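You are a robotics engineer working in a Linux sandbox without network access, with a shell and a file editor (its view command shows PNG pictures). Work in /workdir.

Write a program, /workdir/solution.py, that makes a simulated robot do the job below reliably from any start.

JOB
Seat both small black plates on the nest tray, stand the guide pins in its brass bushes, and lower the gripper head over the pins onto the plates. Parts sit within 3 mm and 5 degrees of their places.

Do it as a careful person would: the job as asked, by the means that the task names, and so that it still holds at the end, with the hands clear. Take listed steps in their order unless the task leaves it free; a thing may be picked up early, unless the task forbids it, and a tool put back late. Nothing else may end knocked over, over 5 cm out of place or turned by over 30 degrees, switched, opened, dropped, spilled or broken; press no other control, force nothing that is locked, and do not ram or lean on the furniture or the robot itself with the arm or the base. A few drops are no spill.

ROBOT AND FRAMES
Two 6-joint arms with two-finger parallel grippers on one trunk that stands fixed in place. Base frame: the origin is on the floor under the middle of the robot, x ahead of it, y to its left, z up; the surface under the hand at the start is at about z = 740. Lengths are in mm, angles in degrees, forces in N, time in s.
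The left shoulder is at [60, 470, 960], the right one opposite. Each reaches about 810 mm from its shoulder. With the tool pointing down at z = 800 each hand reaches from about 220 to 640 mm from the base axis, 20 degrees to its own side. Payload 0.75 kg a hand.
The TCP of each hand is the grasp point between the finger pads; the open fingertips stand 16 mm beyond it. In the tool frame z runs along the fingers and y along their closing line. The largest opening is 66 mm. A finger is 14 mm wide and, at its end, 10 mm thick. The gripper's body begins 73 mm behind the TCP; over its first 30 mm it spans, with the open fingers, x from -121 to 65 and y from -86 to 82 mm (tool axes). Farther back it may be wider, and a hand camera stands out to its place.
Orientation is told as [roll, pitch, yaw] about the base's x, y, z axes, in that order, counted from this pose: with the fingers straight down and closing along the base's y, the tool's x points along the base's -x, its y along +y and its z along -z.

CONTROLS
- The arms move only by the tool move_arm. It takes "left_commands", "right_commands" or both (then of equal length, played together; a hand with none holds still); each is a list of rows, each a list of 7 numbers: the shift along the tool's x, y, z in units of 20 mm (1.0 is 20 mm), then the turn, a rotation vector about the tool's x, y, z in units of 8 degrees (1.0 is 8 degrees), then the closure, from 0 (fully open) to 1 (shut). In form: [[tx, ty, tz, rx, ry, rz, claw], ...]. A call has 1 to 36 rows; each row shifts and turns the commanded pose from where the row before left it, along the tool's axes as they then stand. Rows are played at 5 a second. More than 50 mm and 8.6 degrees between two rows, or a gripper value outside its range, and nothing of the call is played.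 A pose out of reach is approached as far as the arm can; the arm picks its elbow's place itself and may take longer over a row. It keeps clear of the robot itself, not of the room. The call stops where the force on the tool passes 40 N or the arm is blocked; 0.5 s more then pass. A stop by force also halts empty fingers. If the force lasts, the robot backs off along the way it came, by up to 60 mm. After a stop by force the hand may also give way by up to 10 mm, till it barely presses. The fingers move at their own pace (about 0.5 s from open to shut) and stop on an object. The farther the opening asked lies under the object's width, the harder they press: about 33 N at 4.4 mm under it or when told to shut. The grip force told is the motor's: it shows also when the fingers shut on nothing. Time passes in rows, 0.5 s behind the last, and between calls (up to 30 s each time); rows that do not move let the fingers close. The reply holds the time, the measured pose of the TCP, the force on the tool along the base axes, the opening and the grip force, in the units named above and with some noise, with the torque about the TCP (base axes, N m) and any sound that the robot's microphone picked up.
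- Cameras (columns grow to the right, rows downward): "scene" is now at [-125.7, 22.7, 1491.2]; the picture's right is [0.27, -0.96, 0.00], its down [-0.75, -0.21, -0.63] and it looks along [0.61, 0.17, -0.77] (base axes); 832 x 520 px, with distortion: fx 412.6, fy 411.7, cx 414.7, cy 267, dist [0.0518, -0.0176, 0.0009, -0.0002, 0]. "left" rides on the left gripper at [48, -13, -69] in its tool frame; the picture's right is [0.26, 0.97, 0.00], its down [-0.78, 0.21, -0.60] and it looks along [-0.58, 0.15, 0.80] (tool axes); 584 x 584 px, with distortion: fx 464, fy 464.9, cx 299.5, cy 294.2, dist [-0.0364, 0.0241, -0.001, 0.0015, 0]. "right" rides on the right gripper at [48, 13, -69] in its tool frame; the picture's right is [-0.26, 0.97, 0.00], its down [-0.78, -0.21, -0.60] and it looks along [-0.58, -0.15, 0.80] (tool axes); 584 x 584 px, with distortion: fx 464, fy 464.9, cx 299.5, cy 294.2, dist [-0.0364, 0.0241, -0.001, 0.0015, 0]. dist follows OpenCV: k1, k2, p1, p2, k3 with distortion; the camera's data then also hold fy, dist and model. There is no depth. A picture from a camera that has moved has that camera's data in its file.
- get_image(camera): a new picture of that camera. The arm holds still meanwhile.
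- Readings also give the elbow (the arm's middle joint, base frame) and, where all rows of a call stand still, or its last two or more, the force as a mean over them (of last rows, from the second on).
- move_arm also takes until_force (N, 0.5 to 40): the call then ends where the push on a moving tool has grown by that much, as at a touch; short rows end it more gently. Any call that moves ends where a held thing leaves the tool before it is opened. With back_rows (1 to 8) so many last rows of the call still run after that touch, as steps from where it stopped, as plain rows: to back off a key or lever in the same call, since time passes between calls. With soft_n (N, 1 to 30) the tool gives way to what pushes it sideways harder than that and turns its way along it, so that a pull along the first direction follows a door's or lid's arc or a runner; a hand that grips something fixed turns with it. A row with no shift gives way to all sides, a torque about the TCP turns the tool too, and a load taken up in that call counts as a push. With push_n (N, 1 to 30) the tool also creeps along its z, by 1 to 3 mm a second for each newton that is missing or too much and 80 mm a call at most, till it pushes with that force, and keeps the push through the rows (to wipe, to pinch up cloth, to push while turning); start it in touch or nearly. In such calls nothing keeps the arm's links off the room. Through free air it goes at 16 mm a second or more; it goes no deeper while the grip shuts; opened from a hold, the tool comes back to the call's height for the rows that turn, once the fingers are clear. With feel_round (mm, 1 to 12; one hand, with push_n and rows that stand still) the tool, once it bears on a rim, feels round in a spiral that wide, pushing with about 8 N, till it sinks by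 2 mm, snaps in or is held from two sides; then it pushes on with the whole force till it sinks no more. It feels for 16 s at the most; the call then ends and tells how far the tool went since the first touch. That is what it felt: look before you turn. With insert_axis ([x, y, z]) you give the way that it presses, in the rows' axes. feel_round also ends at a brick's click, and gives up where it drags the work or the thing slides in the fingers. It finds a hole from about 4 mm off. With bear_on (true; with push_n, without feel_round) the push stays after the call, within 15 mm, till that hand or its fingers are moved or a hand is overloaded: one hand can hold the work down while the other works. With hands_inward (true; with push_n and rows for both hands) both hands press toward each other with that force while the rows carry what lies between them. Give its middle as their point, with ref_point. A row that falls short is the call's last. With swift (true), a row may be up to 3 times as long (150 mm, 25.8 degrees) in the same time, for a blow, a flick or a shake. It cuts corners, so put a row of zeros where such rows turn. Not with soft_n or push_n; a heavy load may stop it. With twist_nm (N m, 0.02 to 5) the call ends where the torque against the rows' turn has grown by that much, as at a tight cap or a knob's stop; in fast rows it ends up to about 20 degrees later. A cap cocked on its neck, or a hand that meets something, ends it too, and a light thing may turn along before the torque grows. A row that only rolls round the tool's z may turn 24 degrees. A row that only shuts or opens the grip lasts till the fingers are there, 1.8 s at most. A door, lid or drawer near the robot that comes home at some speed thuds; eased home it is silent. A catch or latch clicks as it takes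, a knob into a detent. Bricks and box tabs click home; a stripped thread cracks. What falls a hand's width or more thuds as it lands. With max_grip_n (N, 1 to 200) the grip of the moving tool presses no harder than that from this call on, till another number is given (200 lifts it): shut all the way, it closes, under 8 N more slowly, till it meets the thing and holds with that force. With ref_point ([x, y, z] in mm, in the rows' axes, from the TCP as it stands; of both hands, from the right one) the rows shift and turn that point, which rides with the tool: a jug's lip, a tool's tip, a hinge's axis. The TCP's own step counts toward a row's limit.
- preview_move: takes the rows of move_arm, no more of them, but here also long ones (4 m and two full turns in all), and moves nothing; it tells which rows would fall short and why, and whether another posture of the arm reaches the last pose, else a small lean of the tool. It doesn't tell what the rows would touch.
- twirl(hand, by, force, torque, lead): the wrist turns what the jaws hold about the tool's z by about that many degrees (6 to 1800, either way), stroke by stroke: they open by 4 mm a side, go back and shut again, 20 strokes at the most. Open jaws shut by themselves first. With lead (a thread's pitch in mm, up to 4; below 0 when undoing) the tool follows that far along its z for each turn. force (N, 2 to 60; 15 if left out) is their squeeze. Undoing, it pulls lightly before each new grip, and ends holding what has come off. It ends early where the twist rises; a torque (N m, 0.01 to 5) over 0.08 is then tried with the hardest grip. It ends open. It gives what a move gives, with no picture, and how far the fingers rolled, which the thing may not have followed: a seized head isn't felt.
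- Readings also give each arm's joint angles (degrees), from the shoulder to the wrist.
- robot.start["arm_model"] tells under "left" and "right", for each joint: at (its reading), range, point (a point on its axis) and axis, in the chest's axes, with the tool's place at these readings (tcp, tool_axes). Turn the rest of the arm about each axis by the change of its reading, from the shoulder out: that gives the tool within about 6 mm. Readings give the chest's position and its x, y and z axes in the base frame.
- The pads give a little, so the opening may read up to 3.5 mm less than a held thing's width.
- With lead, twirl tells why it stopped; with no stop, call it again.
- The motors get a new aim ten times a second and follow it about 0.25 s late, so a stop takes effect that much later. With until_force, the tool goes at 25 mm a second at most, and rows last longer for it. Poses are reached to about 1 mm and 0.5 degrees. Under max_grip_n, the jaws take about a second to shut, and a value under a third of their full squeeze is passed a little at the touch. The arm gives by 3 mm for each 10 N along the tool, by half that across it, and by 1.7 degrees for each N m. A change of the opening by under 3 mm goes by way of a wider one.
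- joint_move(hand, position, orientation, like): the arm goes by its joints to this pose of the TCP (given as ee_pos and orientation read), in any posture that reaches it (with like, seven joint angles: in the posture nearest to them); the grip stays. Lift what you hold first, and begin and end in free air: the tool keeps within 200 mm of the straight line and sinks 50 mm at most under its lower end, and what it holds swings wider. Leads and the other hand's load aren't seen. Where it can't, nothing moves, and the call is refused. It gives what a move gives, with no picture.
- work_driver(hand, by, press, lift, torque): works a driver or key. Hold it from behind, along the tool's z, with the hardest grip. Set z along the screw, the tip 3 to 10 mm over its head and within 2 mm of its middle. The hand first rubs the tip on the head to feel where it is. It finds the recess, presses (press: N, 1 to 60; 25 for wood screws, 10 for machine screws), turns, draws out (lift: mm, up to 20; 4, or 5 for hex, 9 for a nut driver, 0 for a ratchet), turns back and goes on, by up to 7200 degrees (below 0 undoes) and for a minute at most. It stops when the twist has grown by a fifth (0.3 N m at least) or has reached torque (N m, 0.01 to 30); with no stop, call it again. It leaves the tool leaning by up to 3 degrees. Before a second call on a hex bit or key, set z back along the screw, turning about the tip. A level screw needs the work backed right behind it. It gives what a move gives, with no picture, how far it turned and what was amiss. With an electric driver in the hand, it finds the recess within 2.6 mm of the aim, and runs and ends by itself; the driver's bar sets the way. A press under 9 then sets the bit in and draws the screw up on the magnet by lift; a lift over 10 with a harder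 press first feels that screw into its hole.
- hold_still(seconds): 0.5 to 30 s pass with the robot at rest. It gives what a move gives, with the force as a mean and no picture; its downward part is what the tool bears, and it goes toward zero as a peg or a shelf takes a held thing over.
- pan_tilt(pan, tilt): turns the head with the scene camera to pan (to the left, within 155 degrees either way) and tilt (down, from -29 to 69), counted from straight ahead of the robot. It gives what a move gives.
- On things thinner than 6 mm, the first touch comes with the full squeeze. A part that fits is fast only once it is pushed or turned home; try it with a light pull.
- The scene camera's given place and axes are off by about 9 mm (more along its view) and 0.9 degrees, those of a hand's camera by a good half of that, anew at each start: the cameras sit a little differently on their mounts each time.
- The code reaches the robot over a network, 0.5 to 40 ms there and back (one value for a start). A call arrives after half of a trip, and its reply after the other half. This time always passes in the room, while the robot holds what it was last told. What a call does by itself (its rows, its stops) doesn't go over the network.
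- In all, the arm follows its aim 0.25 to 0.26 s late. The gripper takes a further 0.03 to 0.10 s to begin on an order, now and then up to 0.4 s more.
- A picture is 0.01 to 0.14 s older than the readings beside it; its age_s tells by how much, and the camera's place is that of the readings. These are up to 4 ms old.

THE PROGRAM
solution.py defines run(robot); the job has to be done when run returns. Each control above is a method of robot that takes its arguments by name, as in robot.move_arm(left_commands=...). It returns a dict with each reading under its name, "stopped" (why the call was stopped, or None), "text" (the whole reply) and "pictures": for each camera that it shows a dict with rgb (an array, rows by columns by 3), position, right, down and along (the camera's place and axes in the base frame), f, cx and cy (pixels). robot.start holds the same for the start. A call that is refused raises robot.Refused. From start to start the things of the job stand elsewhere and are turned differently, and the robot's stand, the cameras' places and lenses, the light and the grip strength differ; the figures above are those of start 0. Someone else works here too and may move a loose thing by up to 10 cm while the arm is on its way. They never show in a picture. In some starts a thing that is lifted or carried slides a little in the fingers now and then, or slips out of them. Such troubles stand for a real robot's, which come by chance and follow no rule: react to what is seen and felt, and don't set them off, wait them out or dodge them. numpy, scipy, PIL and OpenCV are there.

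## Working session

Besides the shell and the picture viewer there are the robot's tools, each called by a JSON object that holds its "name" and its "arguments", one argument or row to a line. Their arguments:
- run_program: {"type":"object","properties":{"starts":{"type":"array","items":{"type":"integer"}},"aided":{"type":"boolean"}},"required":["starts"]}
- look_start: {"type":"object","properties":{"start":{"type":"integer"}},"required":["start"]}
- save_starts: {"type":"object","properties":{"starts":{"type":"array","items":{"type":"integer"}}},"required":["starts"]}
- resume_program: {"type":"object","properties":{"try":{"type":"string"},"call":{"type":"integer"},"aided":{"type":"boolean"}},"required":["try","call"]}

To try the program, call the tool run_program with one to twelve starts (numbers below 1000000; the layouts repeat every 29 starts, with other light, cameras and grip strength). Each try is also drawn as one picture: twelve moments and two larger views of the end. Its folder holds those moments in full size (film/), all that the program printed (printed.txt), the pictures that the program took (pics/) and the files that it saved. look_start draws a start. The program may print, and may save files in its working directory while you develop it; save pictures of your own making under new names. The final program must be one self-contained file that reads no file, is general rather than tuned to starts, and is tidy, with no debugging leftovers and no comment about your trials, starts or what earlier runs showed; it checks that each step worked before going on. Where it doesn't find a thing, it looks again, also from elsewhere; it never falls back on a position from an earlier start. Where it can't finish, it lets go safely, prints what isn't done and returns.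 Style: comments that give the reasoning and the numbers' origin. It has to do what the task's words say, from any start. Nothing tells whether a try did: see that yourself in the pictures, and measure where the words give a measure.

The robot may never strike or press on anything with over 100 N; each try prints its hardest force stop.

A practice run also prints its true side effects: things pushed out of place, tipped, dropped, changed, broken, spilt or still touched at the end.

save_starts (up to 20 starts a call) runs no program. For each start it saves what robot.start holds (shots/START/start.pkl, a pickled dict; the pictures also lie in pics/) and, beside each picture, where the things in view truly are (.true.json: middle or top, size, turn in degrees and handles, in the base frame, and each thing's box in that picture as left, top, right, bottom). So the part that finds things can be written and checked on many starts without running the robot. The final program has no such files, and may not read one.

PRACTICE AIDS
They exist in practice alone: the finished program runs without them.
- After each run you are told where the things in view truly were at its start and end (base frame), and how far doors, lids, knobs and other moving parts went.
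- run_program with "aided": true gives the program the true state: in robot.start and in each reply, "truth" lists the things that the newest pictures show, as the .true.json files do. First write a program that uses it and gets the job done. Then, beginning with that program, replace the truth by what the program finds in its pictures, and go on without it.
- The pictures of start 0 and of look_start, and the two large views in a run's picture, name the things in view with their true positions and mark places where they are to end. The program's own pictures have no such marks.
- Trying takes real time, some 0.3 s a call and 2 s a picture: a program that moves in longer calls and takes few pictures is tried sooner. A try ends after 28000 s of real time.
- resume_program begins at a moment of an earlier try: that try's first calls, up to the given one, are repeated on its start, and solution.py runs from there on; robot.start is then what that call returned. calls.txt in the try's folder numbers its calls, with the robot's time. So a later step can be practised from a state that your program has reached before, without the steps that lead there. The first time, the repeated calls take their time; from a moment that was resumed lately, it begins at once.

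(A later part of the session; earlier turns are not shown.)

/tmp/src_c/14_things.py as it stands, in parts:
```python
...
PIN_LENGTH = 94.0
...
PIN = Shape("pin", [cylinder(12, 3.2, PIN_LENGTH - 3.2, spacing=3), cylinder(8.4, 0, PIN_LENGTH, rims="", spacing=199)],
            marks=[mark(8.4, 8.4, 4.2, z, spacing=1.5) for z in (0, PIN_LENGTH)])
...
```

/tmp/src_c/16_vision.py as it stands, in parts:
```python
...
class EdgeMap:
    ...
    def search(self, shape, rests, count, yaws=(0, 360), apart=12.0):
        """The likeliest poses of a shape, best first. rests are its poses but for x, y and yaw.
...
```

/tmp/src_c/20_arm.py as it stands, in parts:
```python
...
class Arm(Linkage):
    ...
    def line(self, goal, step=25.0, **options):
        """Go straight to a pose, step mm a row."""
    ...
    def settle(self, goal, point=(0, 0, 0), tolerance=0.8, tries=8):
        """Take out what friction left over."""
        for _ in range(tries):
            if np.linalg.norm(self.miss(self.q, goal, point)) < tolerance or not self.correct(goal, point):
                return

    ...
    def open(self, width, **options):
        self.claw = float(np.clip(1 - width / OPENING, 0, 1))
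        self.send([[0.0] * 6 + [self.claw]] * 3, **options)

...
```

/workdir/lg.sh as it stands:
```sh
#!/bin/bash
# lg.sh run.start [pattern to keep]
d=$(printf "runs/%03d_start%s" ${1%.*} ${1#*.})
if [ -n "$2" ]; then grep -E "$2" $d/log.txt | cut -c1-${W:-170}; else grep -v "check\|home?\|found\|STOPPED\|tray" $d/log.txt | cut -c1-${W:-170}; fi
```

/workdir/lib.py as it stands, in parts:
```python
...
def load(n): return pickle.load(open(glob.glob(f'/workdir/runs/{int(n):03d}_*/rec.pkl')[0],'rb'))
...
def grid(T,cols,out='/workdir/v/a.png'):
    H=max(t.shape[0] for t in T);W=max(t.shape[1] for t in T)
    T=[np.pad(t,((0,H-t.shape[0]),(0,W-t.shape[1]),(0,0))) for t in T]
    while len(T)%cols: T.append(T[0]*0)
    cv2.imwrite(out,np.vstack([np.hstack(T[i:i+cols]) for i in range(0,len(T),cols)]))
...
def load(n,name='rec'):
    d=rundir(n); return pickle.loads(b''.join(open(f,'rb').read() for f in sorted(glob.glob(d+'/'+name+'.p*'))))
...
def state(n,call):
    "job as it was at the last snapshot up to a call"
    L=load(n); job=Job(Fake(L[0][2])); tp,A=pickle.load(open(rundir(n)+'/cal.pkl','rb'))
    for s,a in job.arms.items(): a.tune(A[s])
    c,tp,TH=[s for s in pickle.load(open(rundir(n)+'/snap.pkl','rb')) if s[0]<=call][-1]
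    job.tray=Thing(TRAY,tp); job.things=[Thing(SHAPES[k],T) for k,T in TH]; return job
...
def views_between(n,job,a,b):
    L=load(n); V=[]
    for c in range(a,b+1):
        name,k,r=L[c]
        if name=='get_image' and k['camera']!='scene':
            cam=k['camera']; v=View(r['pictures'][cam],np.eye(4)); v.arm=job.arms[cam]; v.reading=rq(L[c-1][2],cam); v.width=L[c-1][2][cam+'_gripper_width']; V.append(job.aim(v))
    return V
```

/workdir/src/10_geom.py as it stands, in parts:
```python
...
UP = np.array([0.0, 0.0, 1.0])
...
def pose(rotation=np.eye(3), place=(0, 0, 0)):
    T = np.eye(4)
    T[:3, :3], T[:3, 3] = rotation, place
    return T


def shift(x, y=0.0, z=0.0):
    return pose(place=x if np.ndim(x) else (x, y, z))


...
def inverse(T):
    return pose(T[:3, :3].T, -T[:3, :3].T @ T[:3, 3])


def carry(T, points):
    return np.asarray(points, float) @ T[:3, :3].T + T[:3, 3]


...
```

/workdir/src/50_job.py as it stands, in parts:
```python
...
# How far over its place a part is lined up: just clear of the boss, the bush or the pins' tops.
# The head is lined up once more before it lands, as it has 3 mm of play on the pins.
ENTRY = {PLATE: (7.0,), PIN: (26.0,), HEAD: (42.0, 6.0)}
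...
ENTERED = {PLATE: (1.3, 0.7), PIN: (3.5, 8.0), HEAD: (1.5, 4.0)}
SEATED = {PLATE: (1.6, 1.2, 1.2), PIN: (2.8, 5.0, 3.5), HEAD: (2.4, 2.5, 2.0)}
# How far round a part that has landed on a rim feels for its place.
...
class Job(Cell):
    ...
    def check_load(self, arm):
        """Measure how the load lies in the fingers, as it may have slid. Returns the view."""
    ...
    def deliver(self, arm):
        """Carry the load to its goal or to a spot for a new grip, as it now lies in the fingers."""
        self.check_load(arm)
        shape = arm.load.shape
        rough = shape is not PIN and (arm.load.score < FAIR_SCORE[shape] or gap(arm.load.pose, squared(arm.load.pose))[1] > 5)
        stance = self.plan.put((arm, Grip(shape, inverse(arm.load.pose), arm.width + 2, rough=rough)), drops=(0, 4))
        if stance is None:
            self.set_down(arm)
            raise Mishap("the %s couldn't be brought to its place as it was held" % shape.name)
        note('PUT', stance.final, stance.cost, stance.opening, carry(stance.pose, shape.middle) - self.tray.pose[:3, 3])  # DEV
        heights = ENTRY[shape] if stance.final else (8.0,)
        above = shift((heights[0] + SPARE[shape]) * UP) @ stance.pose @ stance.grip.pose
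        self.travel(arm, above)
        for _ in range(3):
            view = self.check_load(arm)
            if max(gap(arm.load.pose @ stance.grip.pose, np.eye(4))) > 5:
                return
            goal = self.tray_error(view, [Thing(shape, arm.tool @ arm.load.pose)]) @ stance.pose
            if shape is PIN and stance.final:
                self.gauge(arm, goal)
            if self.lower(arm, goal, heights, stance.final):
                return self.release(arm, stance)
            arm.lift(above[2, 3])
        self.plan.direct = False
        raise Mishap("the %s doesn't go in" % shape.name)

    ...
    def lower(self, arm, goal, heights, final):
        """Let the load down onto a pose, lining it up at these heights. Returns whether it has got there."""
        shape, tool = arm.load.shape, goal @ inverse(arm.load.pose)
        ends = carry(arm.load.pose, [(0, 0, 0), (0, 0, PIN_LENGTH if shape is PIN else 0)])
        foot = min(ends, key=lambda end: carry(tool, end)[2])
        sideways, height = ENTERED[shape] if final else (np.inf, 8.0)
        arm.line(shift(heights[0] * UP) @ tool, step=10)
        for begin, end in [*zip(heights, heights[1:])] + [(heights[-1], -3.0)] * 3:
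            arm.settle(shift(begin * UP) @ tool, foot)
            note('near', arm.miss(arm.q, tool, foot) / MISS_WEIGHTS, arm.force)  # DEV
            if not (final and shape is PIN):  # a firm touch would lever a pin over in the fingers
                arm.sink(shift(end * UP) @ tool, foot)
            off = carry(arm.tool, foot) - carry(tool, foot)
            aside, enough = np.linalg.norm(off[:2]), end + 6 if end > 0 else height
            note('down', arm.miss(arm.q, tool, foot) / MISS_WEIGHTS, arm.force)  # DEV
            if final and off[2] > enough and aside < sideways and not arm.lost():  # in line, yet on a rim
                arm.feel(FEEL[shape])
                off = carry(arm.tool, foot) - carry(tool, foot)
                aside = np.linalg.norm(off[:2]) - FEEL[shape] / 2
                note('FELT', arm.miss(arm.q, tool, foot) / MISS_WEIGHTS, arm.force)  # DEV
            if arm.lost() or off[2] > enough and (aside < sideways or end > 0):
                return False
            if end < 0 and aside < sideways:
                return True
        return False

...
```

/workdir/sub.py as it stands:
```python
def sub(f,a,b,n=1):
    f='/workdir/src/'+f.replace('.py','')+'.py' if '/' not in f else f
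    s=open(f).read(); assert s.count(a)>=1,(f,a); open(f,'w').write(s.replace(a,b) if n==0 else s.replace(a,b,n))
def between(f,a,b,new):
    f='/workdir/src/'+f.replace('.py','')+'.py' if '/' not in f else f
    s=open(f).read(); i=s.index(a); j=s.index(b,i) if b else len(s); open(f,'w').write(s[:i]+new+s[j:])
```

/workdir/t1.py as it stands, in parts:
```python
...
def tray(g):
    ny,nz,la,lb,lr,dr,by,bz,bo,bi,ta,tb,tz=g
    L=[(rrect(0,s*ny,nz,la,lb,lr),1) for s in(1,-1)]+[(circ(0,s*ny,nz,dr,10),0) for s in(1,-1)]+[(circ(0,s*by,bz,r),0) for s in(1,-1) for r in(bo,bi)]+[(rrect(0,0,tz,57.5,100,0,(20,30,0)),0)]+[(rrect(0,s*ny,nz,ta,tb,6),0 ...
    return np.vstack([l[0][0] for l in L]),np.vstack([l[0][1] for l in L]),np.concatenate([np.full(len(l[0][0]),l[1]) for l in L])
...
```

View /workdir/runs/042_start12/film.png

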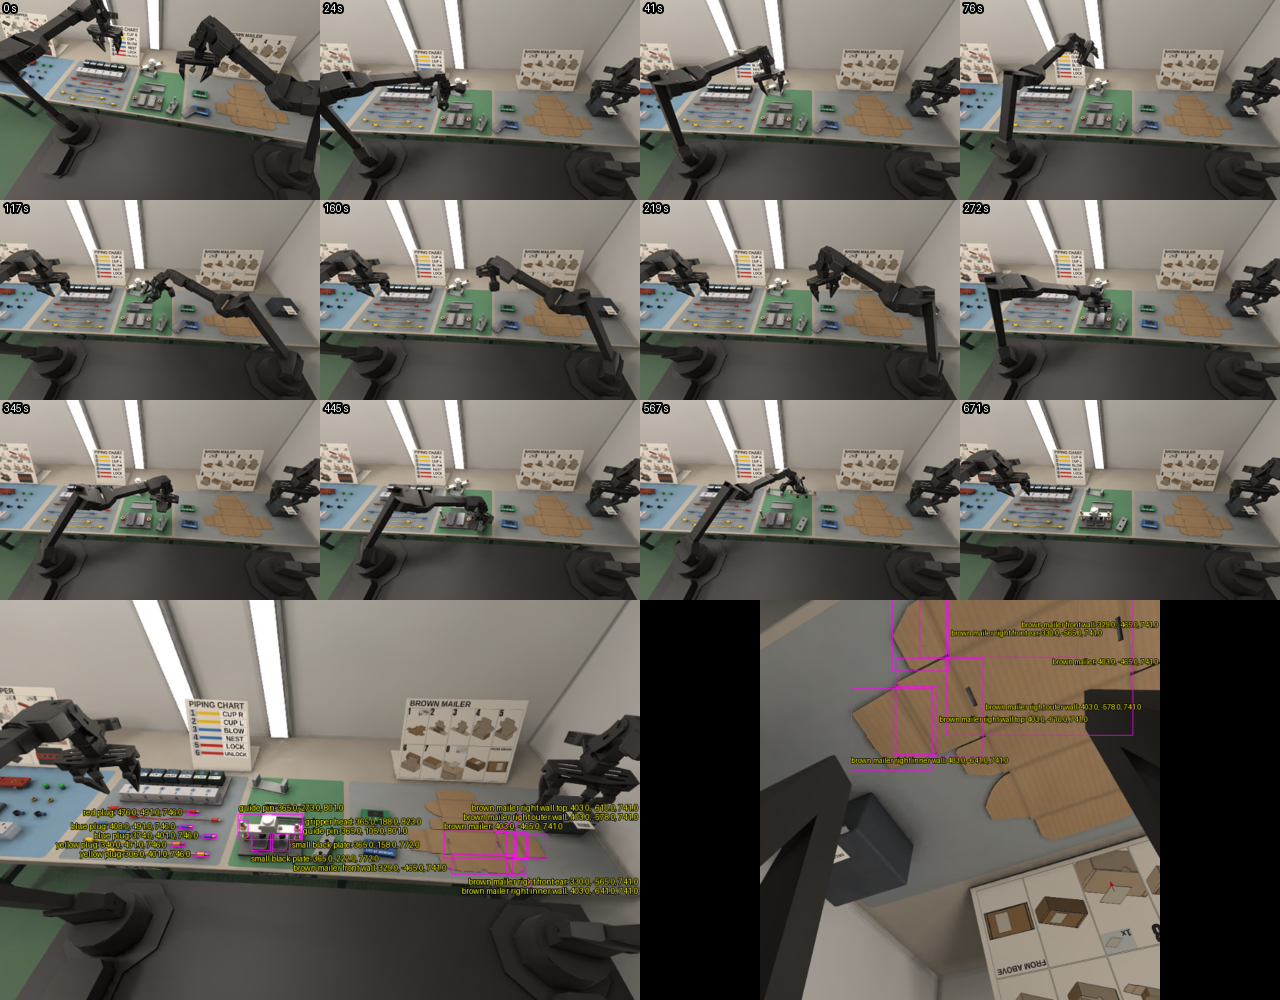

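```bash
cd /workdir && cat > /tmp/a.py <<'E'
from lib import *
L=load('42.12'); job=state('42.12',260); V=views_between('42.12',job,240,255)
for c,(n,k,r) in enumerate(L):
    if n=='get_image' and c in(199,226,247):
        print(c,[(t['name'][:5],t['centre'],t['yaw'],t['tilt']) for t in r['truth'] if t['name'] in('small black plate','guide pin')])
I=[]
for v in V[1:]:
    P=carry(inverse(v.camera),job.tray.pose[:3,3]+(0,0,50)); uv=(P[:2]/P[2]*v.focal+v.centre).astype(int)
    a=np.clip(uv-170,0,584-340); I.append(cv2.resize(v.rgb[a[1]:a[1]+340,a[0]:a[0]+340,::-1],None,fx=2,fy=2,interpolation=cv2.INTER_CUBIC))
grid(I[:2],2)
for c in range(227,243): print(c,L[c][0],L[c][2].get('left_ee_pos'),L[c][2].get('left_orientation'),L[c][2].get('left_force'),L[c][2].get('left_gripper_width'))
E
PYTHONPATH=. python /tmp/a.py
```

```text
Traceback (most recent call last):
  File "/tmp/a.py", line 1, in <module>
    from lib import *
  File "/workdir/lib.py", line 2, in <module>
    for _f in sorted(glob.glob('/workdir/src/[0-9]*.py')): exec(compile(open(_f).read(),_f,'exec'))
                                                           ~~~~^^^^^^^^^^^^^^^^^^^^^^^^^^^^^^^^^^^^
  File "/workdir/src/10_geom.py", line 9, in <module>
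    import cv2
ModuleNotFoundError: No module named 'cv2'
```

View /workdir/v/a.png

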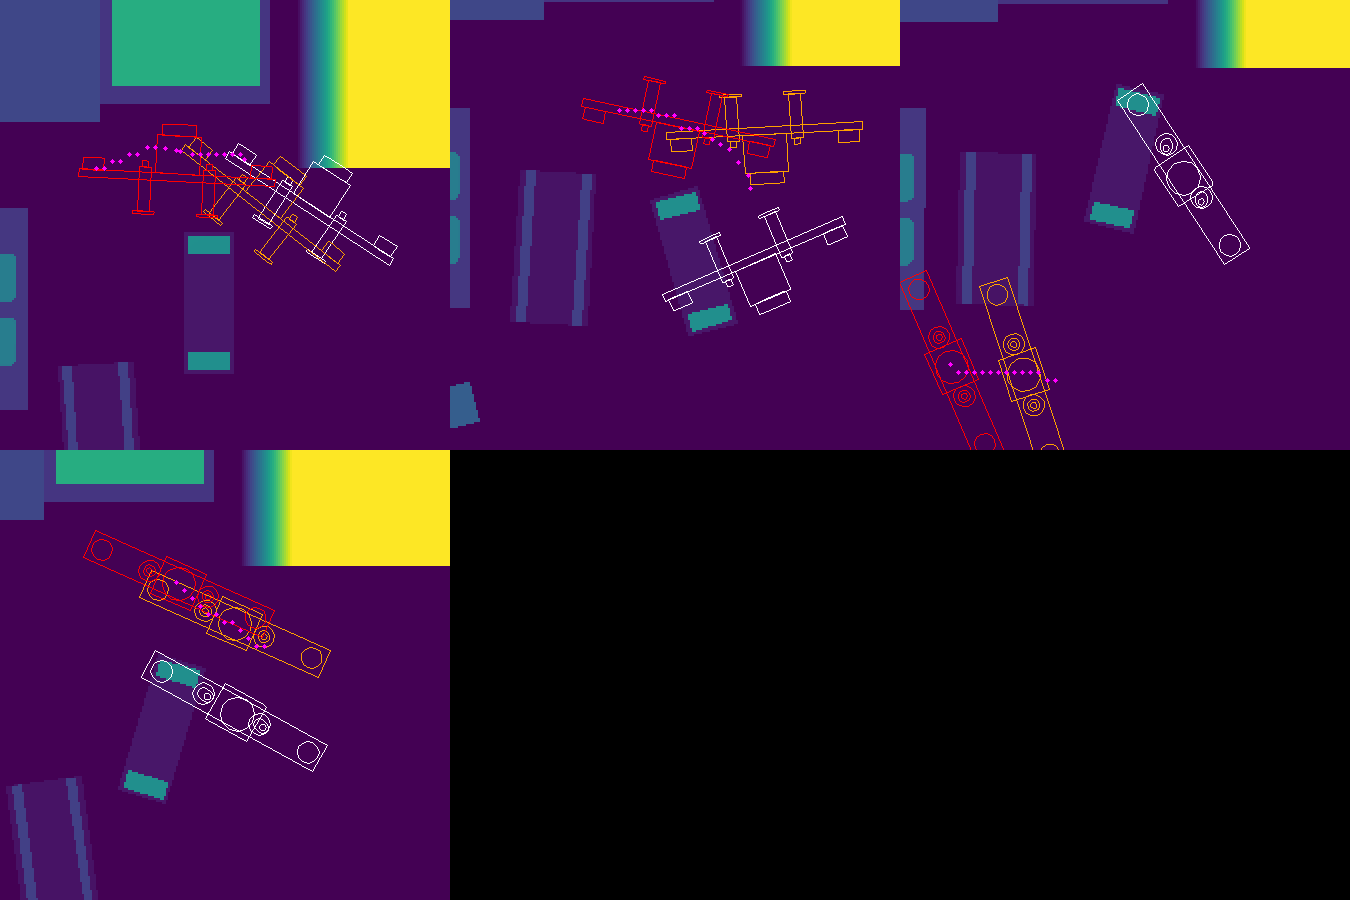

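```bash
cd /workdir && python - < /tmp/a.py
```

```text
226 [('small', [365.0, 222.0, 772.0], 90.0, 0), ('guide', [365.0, 106.0, 801.0], 90.0, 0), ('small', [365.0, 158.0, 772.0], 90.0, 0), ('guide', [365.0, 274.0, 801.0], 78.0, 0)]
247 [('small', [365.0, 222.0, 772.0], 90.0, 0), ('guide', [365.0, 105.0, 801.0], 90.0, 2), ('small', [365.0, 158.0, 772.0], 90.0, 0), ('guide', [365.0, 273.0, 801.0], 77.0, 2)]
227 move_arm [367.2, 191.3, 888.8] [2.4, 44.5, -84.9] [-0.1, -0.4, -1.5] 39.6
228 move_arm [365.1, 193.7, 884.1] [1.6, 45.4, -85.4] [-2.1, 4.5, -3.3] 39.6
229 move_arm [363.9, 192.0, 884.1] [1.3, 45.3, -86.1] [1.3, -1.3, -5.9] 39.6
230 move_arm [364.2, 192.2, 884.6] [1.6, 45.4, -85.7] [1.3, -3.4, -5.1] 39.6
231 move_arm [365.0, 190.4, 883.7] [1.7, 45.5, -85.8] [1.3, -2.7, -6.9] 39.6
232 move_arm [364.6, 191.4, 888.1] [2.1, 45.2, -85.6] [4.4, -5.0, -5.1] 39.6
233 move_arm [366.8, 190.0, 876.8] [2.8, 44.1, -84.9] [0.7, -0.1, -0.2] 39.6
234 move_arm [363.7, 194.3, 850.3] [1.2, 45.8, -85.9] [1.7, -0.9, -1.1] 39.6
235 move_arm [364.3, 193.7, 848.4] [0.8, 45.4, -85.9] [-3.2, 3.3, -2.1] 39.6
236 move_arm [364.7, 192.0, 848.0] [1.4, 45.0, -85.6] [-1.0, 1.9, -4.9] 39.6
237 move_arm [366.2, 190.7, 850.2] [1.2, 45.0, -85.9] [-1.1, 0.9, -5.2] 39.6
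238 move_arm [365.2, 190.9, 845.3] [1.8, 44.9, -85.7] [-0.4, 1.1, 1.8] 39.6
239 move_arm [364.9, 190.6, 844.9] [2.4, 45.3, -85.6] [-3.3, 2.5, 7.3] 39.6
240 move_arm [363.8, 191.7, 841.4] [1.6, 45.6, -85.8] [-3.4, 2.7, 1.3] 57.7
241 move_arm [364.8, 129.3, 901.2] [2.1, 44.7, -85.8] [-4.1, 6.7, -0.6] 57.7
242 hold_still [364.8, 129.2, 901.3] [2.1, 44.7, -85.8] [-4.0, 6.5, -0.3] 57.7
```

View /workdir/v/a.png

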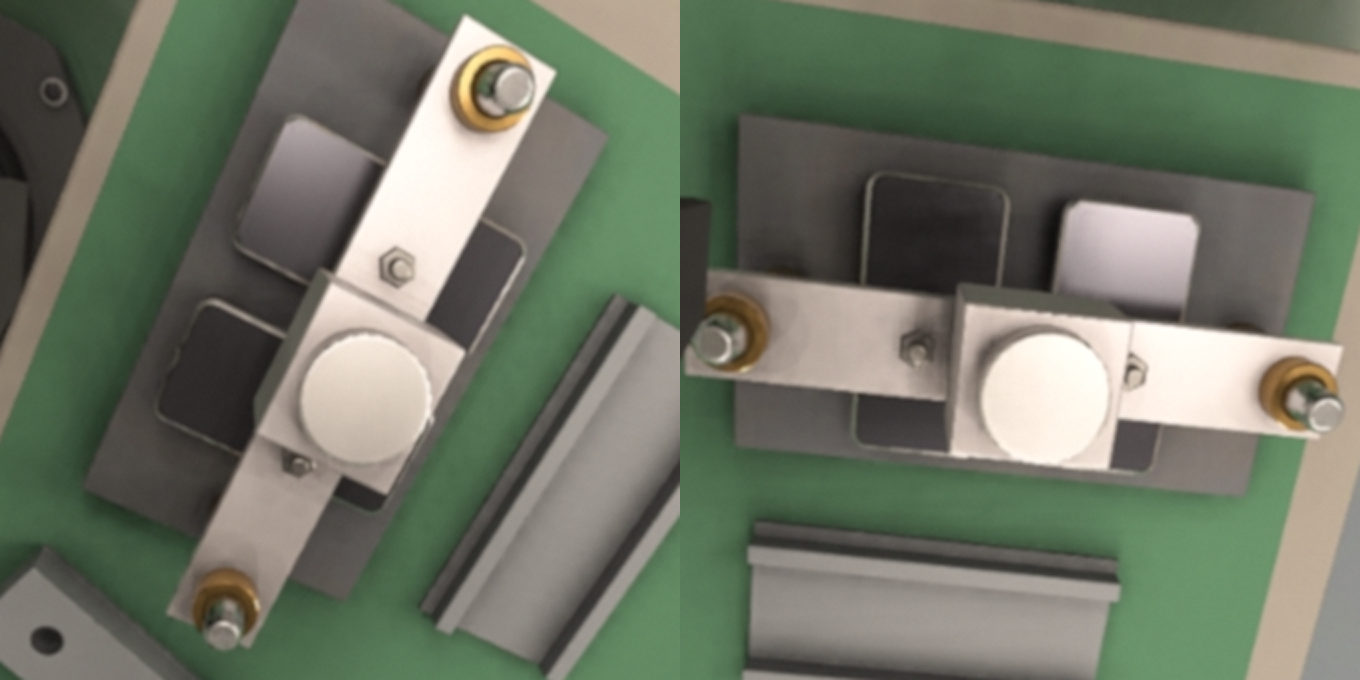

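```bash
cd /workdir && cat > /tmp/a.py <<'E'
import glob,re
for f in sorted(glob.glob('runs/0[2-4]*/log.txt')):
    L=open(f).read().split('\n')
    A=[l for l in L if ' after ' in l and re.search(r', 82\d\.0\]',l)]
    C=[l for l in L if 'check head' in l]
    if A: print(f[6:-8].replace('_start','.'),re.sub(r' +',' ',A[-1].split('after')[1]).replace('.0,',',').replace('.0]',']')[:80],'|',re.sub(r' +',' ',C[-1].split('head')[1])[6:] if C else '')
E
python /tmp/a.py
```

```text
23.1  0.71 199 [ 1. -1.3 0.5] tilt 0.66 True ([316, 139, 821], 90, 0) | 763 [-1.5 -1.1 0.7 0.2 0.1 -0.2]
23.2  0.85 143 [-1. 1.7 -0.4] tilt 0.44 True ([364, 241, 821], 90, 0) | 767 [ 1.2 1.2 0.1 0.1 -0. -0. ]
23.3  0.87 220 [-1.6 0.2 0. ] tilt 0.51 True ([363, 190, 821], 90, 0) | 732 [-0.3 -2.3 0.2 -0.3 0.1 -0.2]
23.5  0.86 209 [-0.3 -1.1 -0. ] tilt 0.51 True ([314, 239, 821], -90, 0) | 710 [ 1.1 -0.9 -0.1 -0.3 0.1 0.3]
24.0  0.83 157 [-0.4 1.3 -0.1] tilt 0.32 True ([315, 191, 821], -90, 0) | 765 [ 1.3 0. -0. 0.3 -0.1 0.3]
24.11  0.83 208 [ 0.6 -0.2 -0.4] tilt 0.32 True ([315, 190, 821], -90, 0) | 736 [-0.3 0.7 0.1 0.4 -0.1 -0.5]
24.12  0.77 158 [ 0.1 -0.2 -0.4] tilt 0.05 True ([365, 190, 821], 90, 0) | 761 [-0.1 -0.8 0.3 0.1 0. 0.1]
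24.6  0.83 164 [ 1.2 -1.2 -0.3] tilt 0.27 True ([366, 89, 821], 90, 0) | 729 [-1.5 -1.3 0.9 0.2 -0. -0.1]
24.8  0.79 220 [1.5 0.8 0.3] tilt 0.21 True ([366, 191, 821], -90, 0) | 745 [-0.9 1.3 0.2 -0.2 0.1 -0.4]
26.13  0.86 162 [ 0.3 -0.1 0.3] tilt 0.32 True ([315, 140, 821], 90, 0) | 0.84 741 [ 0. 0.7 0.2 0.3 -0.1 0.3]
26.14  0.83 224 [-0.5 0.3 -0. ] tilt 0.81 True ([315, 240, 821], 90, 0) | 0.84 750 [-0.2 -0.3 0.3 -0.3 -0. -0. ]
26.15  0.82 160 [0.7 0.5 0.2] tilt 0.43 True ([365, 190, 821], 90, 0) | 0.81 781 [ 0.1 0. 0.2 0.2 0. -0.2]
26.16  0.80 156 [-1.4 1.6 -0.7] tilt 0.16 True ([363, 91, 821], 90, 0) | 0.81 749 [ 1.4 1.5 0.4 0.3 -0.1 0. ]
26.17  0.75 206 [-0.4 1.2 -0.3] tilt 0.48 True ([314, 141, 821], -90, 0) | 0.82 745 [ 1. 0.7 0.6 0.3 -0. -0.4]
26.7  0.87 159 [0.2 0.6 0.5] tilt 0.16 True ([315, 41, 821], -90, 0) | 0.85 761 [-0.7 -0.1 0.6 -0.3 0.1 0. ]
27.20  0.82 197 [-0.8 0.4 -0.3] tilt 0.67 True ([314, 141, 821], -90, 0) | 0.82 761 [-0.9 -0.7 0.2 -0.2 0.1 -0.5]
27.21  0.92 185 [ 0.5 0.3 -0.3] tilt 0.53 True ([315, 90, 821], -90, 0) | 0.91 741 [-0.1 -0.2 0.2 -0.2 -0.1 -0. ]
27.22  0.75 192 [0.6 0.3 0.2] tilt 0.21 True ([415, 141, 821], -90, 0) | 0.78 768 [-1.1 0.6 0.3 -0.2 -0. -0.4]
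27.4  0.79 228 [ 0.3 -0.4 0.3] tilt 0.45 True ([315, 140, 821], -89, 0) | 0.84 739 [-0.9 0.4 0.2 0.3 0. 0.4]
28.10  0.75 169 [-0. -1.4 -0.2] tilt 0.38 True ([364, 88, 821], -90, 0) | 0.81 757 [ 1.8 -0.8 0.1 -0.5 0.1 -0.3]
28.25  0.91 183 [ 0.2 -0.6 -1. ] tilt 0.89 True ([315, 140, 821], 90, 0) | 0.91 721 [-0.1 -0.4 0.1 -0.2 -0.1 -0. ]
28.26  0.90 162 [-0.1 -0.8 0.4] tilt 0.14 True ([315, 40, 821], -90, 0) | 0.87 737 [ 0.7 -0.5 0.4 -0.3 0.1 -0.1]
28.27  0.80 182 [ 0.2 -0.8 -0.4] tilt 0.07 True ([316, 89, 821], -91, 0) | 0.86 750 [ 0.2 0.4 -0.2 -0.3 0.1 -0.8]
30.13  0.85 144 [ 1.1 0. -0.1] tilt 0.20 True ([316, 140, 821], -90, 0) | 0.81 736 [-0.2 1.1 0.1 -0.2 0.1 0.1]
30.18  0.79 245 [ 1.2 -0.3 0.2] tilt 0.66 True ([316, 140, 821], -90, 0) | 0.83 730 [ 0.4 -1.3 0.4 0.4 -0. 0.1]
30.19  0.89 180 [ 0.4 0.8 -1.2] tilt 0.95 True ([366, 91, 821], -90, 0) | 0.88 707 [-0.9 1.3 -0.3 -0.1 -0.3 -0. ]
31.23  0.81 156 [-0.2 0.1 -0.3] tilt 0.24 True ([315, 240, 821], 90, 0) | 0.79 742 [-0.8 -0.4 0.4 0.3 0.2 0.2]
34.24  0.77 194 [-1.5 0.7 -0. ] tilt 0.13 True ([314, 141, 821], -90, 0) | 0.82 738 [-1.4 -1. 0.4 -0.4 0. -0.5]
34.9  0.80 203 [ 0.2 1.4 -0.8] tilt 0.52 True ([365, 191, 821], 89, 0) | 0.79 759 [-1.6 -0.1 -0.3 -0.3 -0. -0.8]
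35.23  0.85 160 [ 1. 0.6 -0.1] tilt 0.28 True ([316, 240, 821], -90, 0) | 0.80 743 [ 0.1 -0.8 0.1 0.4 0. 0.2]
35.24  0.83 213 [-0.4 -0.7 -0.5] tilt 0.33 True ([315, 139, 821], 90, 0) | 0.83 741 [ 0.4 -0.4 0.3 -0.4 0.1 -0.1]
41.28  0.79 185 [-1.4 -0.8 -0.5] tilt 0.26 True ([364, 90, 821], -91, 0) | 0.86 750 [ 0.2 -0.6 -0.3 -0.3 0.1 -0.6]
41.39  0.78 182 [ 0.2 -0.7 -0.3] tilt 0.48 True ([365, 89, 821], -90, 0) | 0.86 739 [ 1.3 -0.3 0.5 -0.4 0.1 -0.5]
42.12  0.78 153 [ 0.1 -2. 1.4] tilt 1.66 True ([365, 188, 823], -90, 2) | 0.79 753 [ 3. 0.1 1.4 -0.3 -1.7 -0.1]
42.39  0.76 165 [-0.1 0.6 -0.8] tilt 0.33 True ([365, 90, 821], -90, 0) | 0.83 757 [-0.6 -0.3 0.1 -0.4 0.1 0.1]
42.57  0.76 152 [ 0.4 -0.7 0.6] tilt 0.60 True ([364, 89, 821], -90, 0) | 0.79 748 [ 1.7 -1.4 0.3 -0.4 -0. -0.5]
42.9  0.79 197 [ 0.3 1.4 -0.4] tilt 0.51 True ([365, 192, 821], 90, 0) | 0.80 765 [-1.9 0.4 -0.2 -0.2 -0.1 -0.5]
```

```bash
cd /workdir && cat > /tmp/e.py <<'E'
from sub import *
between('50_job','''        shape, tool = arm.load.shape, goal @ inverse(arm.load.pose)
        ends =''','''            arm.settle(shift(begin * UP) @ tool, foot)''','''        shape = arm.load.shape
        sideways, height = ENTERED[shape] if final else (np.inf, 8.0)
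        arm.line(shift(heights[0] * UP) @ goal @ inverse(arm.load.pose), step=10)
        for begin, end in [*zip(heights, heights[1:])] + [(heights[-1], -3.0)] * 3:
            if begin < heights[0]:  # the pins may have turned the head in the fingers, and it would wedge
                self.check_load(arm)
            tool = goal @ inverse(arm.load.pose)
            ends = carry(arm.load.pose, [(0, 0, 0), (0, 0, PIN_LENGTH if shape is PIN else 0)])
            foot = min(ends, key=lambda end: carry(tool, end)[2])
''')
sub('50_job','HEAD: (2.4, 2.5, 2.0)}','HEAD: (2.6, 2.0, 1.3)}')
sub('50_job','as it has 3 mm of play on the pins','as it has 2 mm of play on the pins')
E
PYTHONPATH=.:$PYTHONPATH python /tmp/e.py; for r in 42.57 42.39 42.9; do echo == $r; W=130 ./lg.sh $r "PLAN|moment|HAUL|hauled|PUT|MISHAP|after|FELT" | cut -c1-110 | awk -v r=$r '/PLAN head/{f=1} f||r!="42.9"'; done
```

```text
== 42.57
[73] PLAN plate 1 3.69 ('right', 46, 31, 62)
[87] moment 1.015
[91] PUT True 1.50 55.30 [ -0. -32.  32.]
[101] FELT [ 0.8 -0.4 -0.2  3.6 -2.   1.7] [ 2.9  8.4 11.5]
[106] after 0.90 137 [ 0.  -1.9  1.8] tilt 4.29 False ([364.0, 55.0, 774.0], -88.0, 5)
[106] PLAN plate 0 1.42 ('left', 46, 2, 62)
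[120] moment 0.965
[123] PUT True 0.50 59.40 [ 0. 32. 32.]
[156] FELT [-1.8 -1.1 -0.4  0.7  0.2  1.1] [ 2.3 -0.8  0.2]
[160] after 0.93 96 [-1.4 -1.1 -0.5] tilt 0.04 False ([364.0, 121.0, 772.0], -90.0, 0)
[160] PLAN plate 1 2.64 ('left', 46, 4, 58)
[171] moment 0.870
[174] PUT True 3.50 53.20 [ -0. -32.  32.]
[190] FELT [-0.8 -1.3 -0.8  0.6  0.4 -0.6] [-0.2 -0.7  4.6]
[194] after 0.86 96 [-0.1 -0.8 -0. ] tilt 0.58 True ([364.0, 57.0, 772.0], 90.0, 0)
[194] PLAN plate 0 3.00 ('left', 46, 0, 54)
[205] moment 0.780
[208] PUT True 1.50 55.50 [ 0. 32. 32.]
[258] FELT [-0.8 -0.6 -0.1  1.5  1.   0.2] [ 3.5 -2.9  5. ]
[262] after 0.80 126 [ 0.6 -0.  -0.4] tilt 0.64 True ([363.0, 121.0, 772.0], 90.0, 0)
[262] PLAN pin 0 0.96 ('left', 12, 23, 28)
[275] moment 1.031
[278] PUT True 0.00 29.10 [ 0.1 84.  60.5]
[290] FELT [-2.4 -0.3  0.3  0.1 -0.9 -0.9] [3.8 0.3 8.5]
[294] after 0.81 78 [ 1.   0.2 -0.4] tilt 0.50 True ([363.0, 173.0, 801.0], 32.0, 0)
[294] PLAN pin 0 0.09 ('right', 12, 1, 28)
[306] moment 0.717
[309] PUT True 0.08 29.20 [ -0.1 -84.   60.5]
[328] FELT [-0.7  0.3  0.1  0.5 -0.1 -0.2] [2.4 3.1 1.3]
[332] after 0.79 84 [-0.   0.6  1. ] tilt 0.24 True ([364.0, 6.0, 801.0], -14.0, 0)
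[332] PLAN head 0 42.69 ('left', 22, 15, np.float64(38.30466397090824))
[348] moment 1.280
[350] HAUL 0.00 [-0.  -0.1  0.6] 20.00 [-142.6   -2.5    0. ] 1.016
[354] hauled [-0.1  2.6 -0.4  0.3 -0.2  0.9] [ 6.  -2.5 -4.9]
[361] after 0.71 246 [-2.1  0.4 -0.5] tilt 0.36 False ([574.0, 233.0, 760.0], -4.0, 90)
[361] PLAN head 0 15.25 ('left', 57, 15, 66.0)
[372] moment 1.110
[376] PUT False 11.99 66.00 [160. 128.  20.]
[389] after 0.86 153 [ 0.8 -1.1 -0.8] tilt 0.59 False ([525.0, 217.0, 760.0], 30.0, 90)
[389] PLAN head 0 5.19 ('left', 44, 30, 60)
[401] moment 0.984
[405] PUT True 1.19 61.90 [ 0.  -0.  81.4]
[431] after 0.76 152 [ 0.4 -0.7  0.6] tilt 0.60 True ([364.0, 89.0, 821.0], -90.0, 0)
== 42.39
[150] PLAN plate 0 4.31 ('left', 46, 32, 54)
[156] MISHAP the plate is no longer where it was
[169] PLAN plate 0 8.09 ('right', 46, 24, 62)
[183] moment 1.016
[186] PUT False 6.89 63.40 [ 0.   0.  35.3]
[187] MISHAP the right arm was stopped on its way: stopped in row 11 (right hand): the held thing left the too
[240] PLAN plate 0 2.03 ('left', 46, 0, 62)
[251] moment 0.819
[254] PUT True 0.50 59.10 [ 0.1 32.  32. ]
[281] after 0.85 124 [ 0.4 -0.1 -0.2] tilt 0.39 True ([365.0, 122.0, 772.0], 90.0, 0)
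[281] PLAN plate 0 2.70 ('right', 46, 24, 62)
[297] moment 0.882
[300] MISHAP the plate slipped out of the fingers
[313] PLAN plate 0 3.45 ('right', 46, 11, 62)
[326] moment 0.888
[329] PUT True 4.46 53.10 [ -0.1 -32.   32. ]
[346] after 0.87 100 [-0.8 -0.3 -0.6] tilt 0.14 True ([365.0, 58.0, 772.0], 90.0, 0)
[346] PLAN pin 0 0.23 ('left', 12, 12, 28)
[361] moment 0.974
[365] PUT True 0.00 29.10 [ 0.2 84.  60.5]
[376] FELT [0.9 0.1 0.2 0.3 0.6 0.1] [ 0.4 -0.9  2.7]
[380] after 0.83 82 [0.7 0.1 1.1] tilt 0.43 True ([365.0, 174.0, 801.0], -89.0, 0)
[380] PLAN pin 0 0.22 ('right', 12, 1, 28)
[394] moment 0.866
[397] PUT True 0.02 29.40 [ -0.2 -84.   60.5]
[416] FELT [-0.3 -0.5 -0.4  0.1 -0.2 -0.1] [2.9 4.  5.6]
[420] after 0.78 82 [ 0.4  0.5 -0.7] tilt 0.12 True ([365.0, 6.0, 801.0], -32.0, 0)
[420] PLAN head 0 41.03 ('left', 20, 15, np.float64(36.0))
[432] moment 1.252
[434] HAUL 0.00 [0.  0.  1.4] 20.00 [-127.3    4.8    0. ] 1.011
[438] hauled [ 2.3 -1.1 -1.   0.1  0.1  0.3] [ 5.6 -2.4 -3.2]
[444] after 0.80 248 [-1.4  0.9 -2.6] tilt 1.39 False ([575.0, 232.0, 760.0], -6.0, 90)
[444] PLAN head 0 15.28 ('left', 57, 15, 66.0)
[457] moment 1.119
[461] PUT False 11.96 66.00 [160. 128.  20.]
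[470] after 0.87 156 [ 1.4  1.4 -1.4] tilt 0.60 False ([527.0, 219.0, 760.0], 30.0, 90)
[470] PLAN head 0 5.22 ('left', 44, 29, 60)
[483] moment 0.990
[487] PUT True 1.14 62.10 [-0.  -0.  81.4]
[488] MISHAP the left arm was stopped on its way: stopped in row 7 (left hand): the held thing left the tool; 
[500] PLAN head 0 14.96 ('left', 57, 1, 66.0)
[511] moment 1.038
[515] PUT False 11.96 66.00 [160. 128.  20.]
[534] after 0.84 174 [ 2.1 -1.5 -1.5] tilt 0.69 False ([527.0, 216.0, 760.0], 30.0, 90)
[534] PLAN head 0 8.15 ('left', 44, 29, 60)
[549] moment 0.993
[553] PUT True 1.11 61.70 [-0.  -0.  81.4]
[577] after 0.76 165 [-0.1  0.6 -0.8] tilt 0.33 True ([365.0, 90.0, 821.0], -90.0, 0)
== 42.9
[209] PLAN head 0 66.44 ('left', 24, 38, np.float64(29.894865528538606))
[220] moment 1.319
[229] HAUL -9.00 [ 45.3  94.5 -78.4] -5.00 [-128.    85.4    0. ] 1.010
[234] hauled [-3.1 -2.9 -2.4  0.2  0.8 -0.1] [ 4.8 -2.4 -5.4]
[240] after 0.76 150 [ 0.2 -0.5 -0.3] tilt 0.12 False ([628.0, 293.0, 760.0], -176.0, 90)
[240] PLAN head 0 15.93 ('left', 57, 30, 66.0)
[251] moment 1.127
[255] PUT False 11.67 66.00 [288.  96.  20.]
[268] after 0.83 177 [ 2.1 -0.5 -1.6] tilt 0.14 False ([656.0, 284.0, 760.0], 120.0, 90)
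[268] PLAN head 0 4.71 ('left', 44, 45, 52)
[280] moment 1.168
[282] HAUL 0.00 [-0.   0.  -0.4] -15.00 [-18.8  14.6   0. ] 1.096
[285] hauled [-3.1 -6.4  0.2 -0.   0.1 -0.7] [ 4.6 -3.4 -3.5]
[291] PUT True 0.00 61.80 [-0.  -0.  81.4]
[304] after 0.79 197 [ 0.3  1.4 -0.4] tilt 0.51 True ([365.0, 192.0, 821.0], 90.0, 0)
```

```bash
cd /workdir && W=150 ./lg.sh 42.57 "." | awk -F'[][]' '$2>=87 && $2<=262' | grep -v "home?\|found\|STOPPED\|PLAN\|moment\|hover" | sed 's/  */ /g' | cut -c1-135
```

```text
[87] shut 45.30 [ 0.1 -0.8 0.2] [-7.4 -4.9 1.7]
[91] held 0.88 0.88 124 w 45.30 [-0.2 0.3 -0.1 0.1 0.1 -0.1] [542.2 -42.5 806.2] ([539.0, -43.0, 806.0], -23.0, 19)
[91] PUT True 1.50 55.30 [ -0. -32. 32.]
[96] held 0.86 0.86 124 w 45.30 [ 0.2 -0. -0.1 -0.1 0.1 -0. ] [369. 54.4 790. ] ([366.0, 54.0, 790.0], -90.0, 1)
[96] tray 0.74 72 [-0.1 0.3 0.5 0.1 0.1 -0.2]
[98] near [ 0.5 -0.2 7.2 -0. 0.2 0.1] [-0.4 1.6 0.7]
[99] sink [ 0.8 0.2 3.8 -0.1 -0.2 0.1] [-1.3 -1.6 -0.2]
[100] sink [ 0.5 1. 3.8 0. -0.4 0.3] [-1.2 0.9 10.6]
[100] down [ 0.5 1. 0.8 0. -0.4 0.3] [-1.2 0.9 10.6]
[101] FELT [ 0.8 -0.4 -0.2 3.6 -2. 1.7] [ 2.9 8.4 11.5]
[106] tray 0.85 110 [-0.3 -0.8 1.1 0. 0. 0.1]
[106] after 0.90 137 [ 0. -1.9 1.8] tilt 4.29 False ([364.0, 55.0, 774.0], -88.0, 5)
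[116] sink [-1.7 0.8 -1.2 0.4 0.3 -0.3] [-5.3 5.5 3. ]
[117] down [-1. 0.6 -1.2 0.4 0.1 -0.3] [-4.1 2.7 10. ]
[120] shut 45.40 [-1.1 -0.1 -0.8] [-6.6 5.4 8.2]
[123] held 0.93 0.93 92 w 45.40 [ 0.8 0.1 -0.2 -0.1 0.1 -1. ] [487.2 76.2 787.4] ([484.0, 77.0, 787.0], 162.0, 3)
[123] PUT True 0.50 59.40 [ 0. 32. 32.]
[129] held 0.85 0.85 92 w 45.40 [-0.1 -0. 0.1 -0.2 0.1 -0. ] [368.2 119.7 793.1] ([366.0, 120.0, 793.0], -90.0, 0)
[129] tray 0.49 54 [-1.7 -1.5 -0.5 0. -0. 0.1]
[132] near [ 0.2 -0.5 6.7 -0.4 -0.1 0. ] [ 3.1 -3.1 -2.9]
[133] sink [ 0.8 -0.8 6.1 -0.3 -0.1 -0.1] [ 0. -1.3 0.3]
[134] sink [ 1.2 -1.5 5.4 -0.5 -0.5 0.1] [ 0.7 0.4 12.6]
[134] down [ 1.2 -1.5 2.4 -0.5 -0.5 0.1] [ 0.7 0.4 12.6]
[142] near [-1.3 -0.1 7.5 0.4 0.1 -0.1] [ 2.1 -3. -3.3]
[143] sink [-0.1 0.3 6.1 -0.1 0. -0.1] [-0.9 1.6 2.2]
[144] sink [ 1. -0.9 4.6 -0.2 -0.1 0.4] [-5.6 7.4 11.1]
[145] sink [ 1.5 -1. 4.6 -0.2 -0.2 0.6] [-3.5 2.7 17.9]
[145] down [ 1.5 -1. 1.6 -0.2 -0.2 0.6] [-3.5 2.7 17.9]
[153] near [-0.8 -0.7 7.1 -0.1 -0.1 0.1] [ 3.5 -5.2 -6. ]
[154] sink [ 0.3 -1. 5.4 -0.5 -0.6 1.1] [-1.4 -2.5 7.7]
[155] sink [-0.1 -1.2 4.5 -0. 0.2 0.8] [-7.6 5.4 14.9]
[155] down [-0.1 -1.2 1.5 -0. 0.2 0.8] [-7.6 5.4 14.9]
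[156] FELT [-1.8 -1.1 -0.4 0.7 0.2 1.1] [ 2.3 -0.8 0.2]
[160] tray 0.65 50 [-1.4 -1.3 0.1 0. 0. 0. ]
[160] after 0.93 96 [-1.4 -1.1 -0.5] tilt 0.04 False ([364.0, 121.0, 772.0], -90.0, 0)
[168] sink [-0.4 -0.6 0.4 -0.2 -0.2 -0. ] [ 0.9 -1.3 0.5]
[168] down [-0.4 -0.6 0.4 -0.2 -0.2 -0. ] [ 0.9 -1.3 0.5]
[171] shut 45.20 [-0. -0.3 -0. ] [-0.6 1. 10.6]
[174] held 0.85 0.85 92 w 45.20 [ 0.1 0.2 -0.3 0.1 0.2 0.4] [366.9 55.1 816.7] ([364.0, 56.0, 816.0], -89.0, 5)
[174] PUT True 3.50 53.20 [ -0. -32. 32.]
[178] held 0.88 0.88 91 w 45.20 [ 0.3 0. -0.2 0.3 -0.1 0. ] [366.5 60.1 790.9] ([364.0, 60.0, 790.0], 90.0, 0)
[178] tray 0.60 38 [-0.7 -0.8 1.3 -0.1 -0. -0.1]
[187] near [-0.3 -0.2 7.7 0.1 -0.1 0.2] [ 3.9 -4.7 -2.3]
[188] sink [-1.3 -1.1 4.3 -0.2 0.2 -0. ] [ 1.1 -1.4 -4.2]
[189] sink [-0.7 -0.7 3.8 -0.1 -0. -0.1] [-0.2 -1.7 3.9]
[189] down [-0.7 -0.7 0.8 -0.1 -0. -0.1] [-0.2 -1.7 3.9]
[190] FELT [-0.8 -1.3 -0.8 0.6 0.4 -0.6] [-0.2 -0.7 4.6]
[194] tray 0.65 47 [-0.5 -1.2 -0.1 0.1 0. -0. ]
[194] after 0.86 96 [-0.1 -0.8 -0. ] tilt 0.58 True ([364.0, 57.0, 772.0], 90.0, 0)
[202] sink [-0.1 -0.1 0.2 0.3 -0. -0.2] [ 0.9 -0.4 1.5]
[202] down [-0.1 -0.1 0.2 0.3 -0. -0.2] [ 0.9 -0.4 1.5]
[205] shut 45.50 [-0.5 -0.6 0.2] [ 0.6 -0.1 6.3]
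[208] held 0.87 0.87 115 w 45.50 [ 0.4 0.2 -0.3 -0.1 -0. -0. ] [365.5 119.7 815.7] ([363.0, 120.0, 816.0], -90.0, 0)
[208] PUT True 1.50 55.50 [ 0. 32. 32.]
[212] held 0.88 0.88 115 w 45.50 [-0.1 0. -0.1 0.3 0.1 0. ] [369.6 119.9 792.3] ([366.0, 120.0, 792.0], 90.0, 1)
[212] tray 0.68 32 [-0.7 -0.3 -0.4 0. 0.1 0. ]
[213] near [ 0.4 -0.2 6. -0.1 0.1 0.3] [ 1.4 -0.8 1.7]
[214] sink [ 0.1 -0.6 7. -0.1 -0.1 -0.1] [-2. 1.1 0.6]
[215] sink [ 1.4 -0.7 4.1 -0.2 -0.4 0.2] [-1.1 0.8 14. ]
[216] sink [ 1.4 -0.7 4.1 -0.2 -0.4 0.2] [-3.5 4. 17.6]
[216] down [ 1.4 -0.7 1.1 -0.2 -0.4 0.2] [-3.5 4. 17.6]
[224] near [ 0.6 -0.8 8.1 -0.2 0.1 -0.2] [-2.8 3.3 0.6]
[225] sink [ 2.2 -2.1 7.8 -0.6 -0.3 0.1] [-0.5 0.6 3.5]
[226] sink [ 2. -1.9 7.4 -0.4 -0.5 0.2] [-0.8 1.4 3. ]
[226] down [ 2. -1.9 4.4 -0.4 -0.5 0.2] [-0.8 1.4 3. ]
[232] near [ 0.4 -0.1 7.7 0. -0.1 0.2] [ 4. -3. -3.1]
[233] sink [-0.1 0.1 7.4 -0.2 -0.2 -0.2] [0. 0. 0.6]
[234] sink [-0.2 -1.1 4.6 -0.1 -0.1 0.2] [-5.3 4.8 8.6]
[235] sink [ 0. -1.3 4.6 -0.2 -0.2 0.4] [-5.9 5. 19.7]
[235] down [ 0. -1.3 1.6 -0.2 -0.2 0.4] [-5.9 5. 19.7]
[239] held 0.88 0.88 117 w 45.50 [-0.3 -0. -0.2 -0. 2.1 0.1] [368.4 122.5 790.1] ([365.0, 122.0, 790.0], 90.0, 2)
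[239] tray 0.69 30 [-1.8 0.1 -0.1 -0. -0. 0.1]
[247] near [ 0.6 0. 7. 0. -0.2 -0.1] [ 3.8 -4.2 -1.8]
[248] sink [ 0.8 -0.7 6. -0.4 -0.5 0. ] [-0.1 0.7 0.9]
[249] sink [ 1.2 -1.2 5.2 -0.1 -0.2 0.1] [-5.9 6.6 10.9]
[249] down [ 1.2 -1.2 2.2 -0.1 -0.2 0.1] [-5.9 6.6 10.9]
[255] near [-0.1 -0. 7.8 -0.1 0.1 -0.1] [ 5.1 -4. -2.4]
[256] sink [-0.3 -0.8 4.7 -0.5 -0.3 0.1] [0.3 1.2 4.2]
[257] sink [ 0.2 -1.2 4.8 -0.2 -0.3 0.1] [-7.3 7.6 14.2]
[257] down [ 0.2 -1.2 1.8 -0.2 -0.3 0.1] [-7.3 7.6 14.2]
[258] FELT [-0.8 -0.6 -0.1 1.5 1. 0.2] [ 3.5 -2.9 5. ]
[262] tray 0.67 55 [-1.1 -0.6 0.5 -0. -0. 0.2]
[262] after 0.80 126 [ 0.6 -0. -0.4] tilt 0.64 True ([363.0, 121.0, 772.0], 90.0, 0)
```

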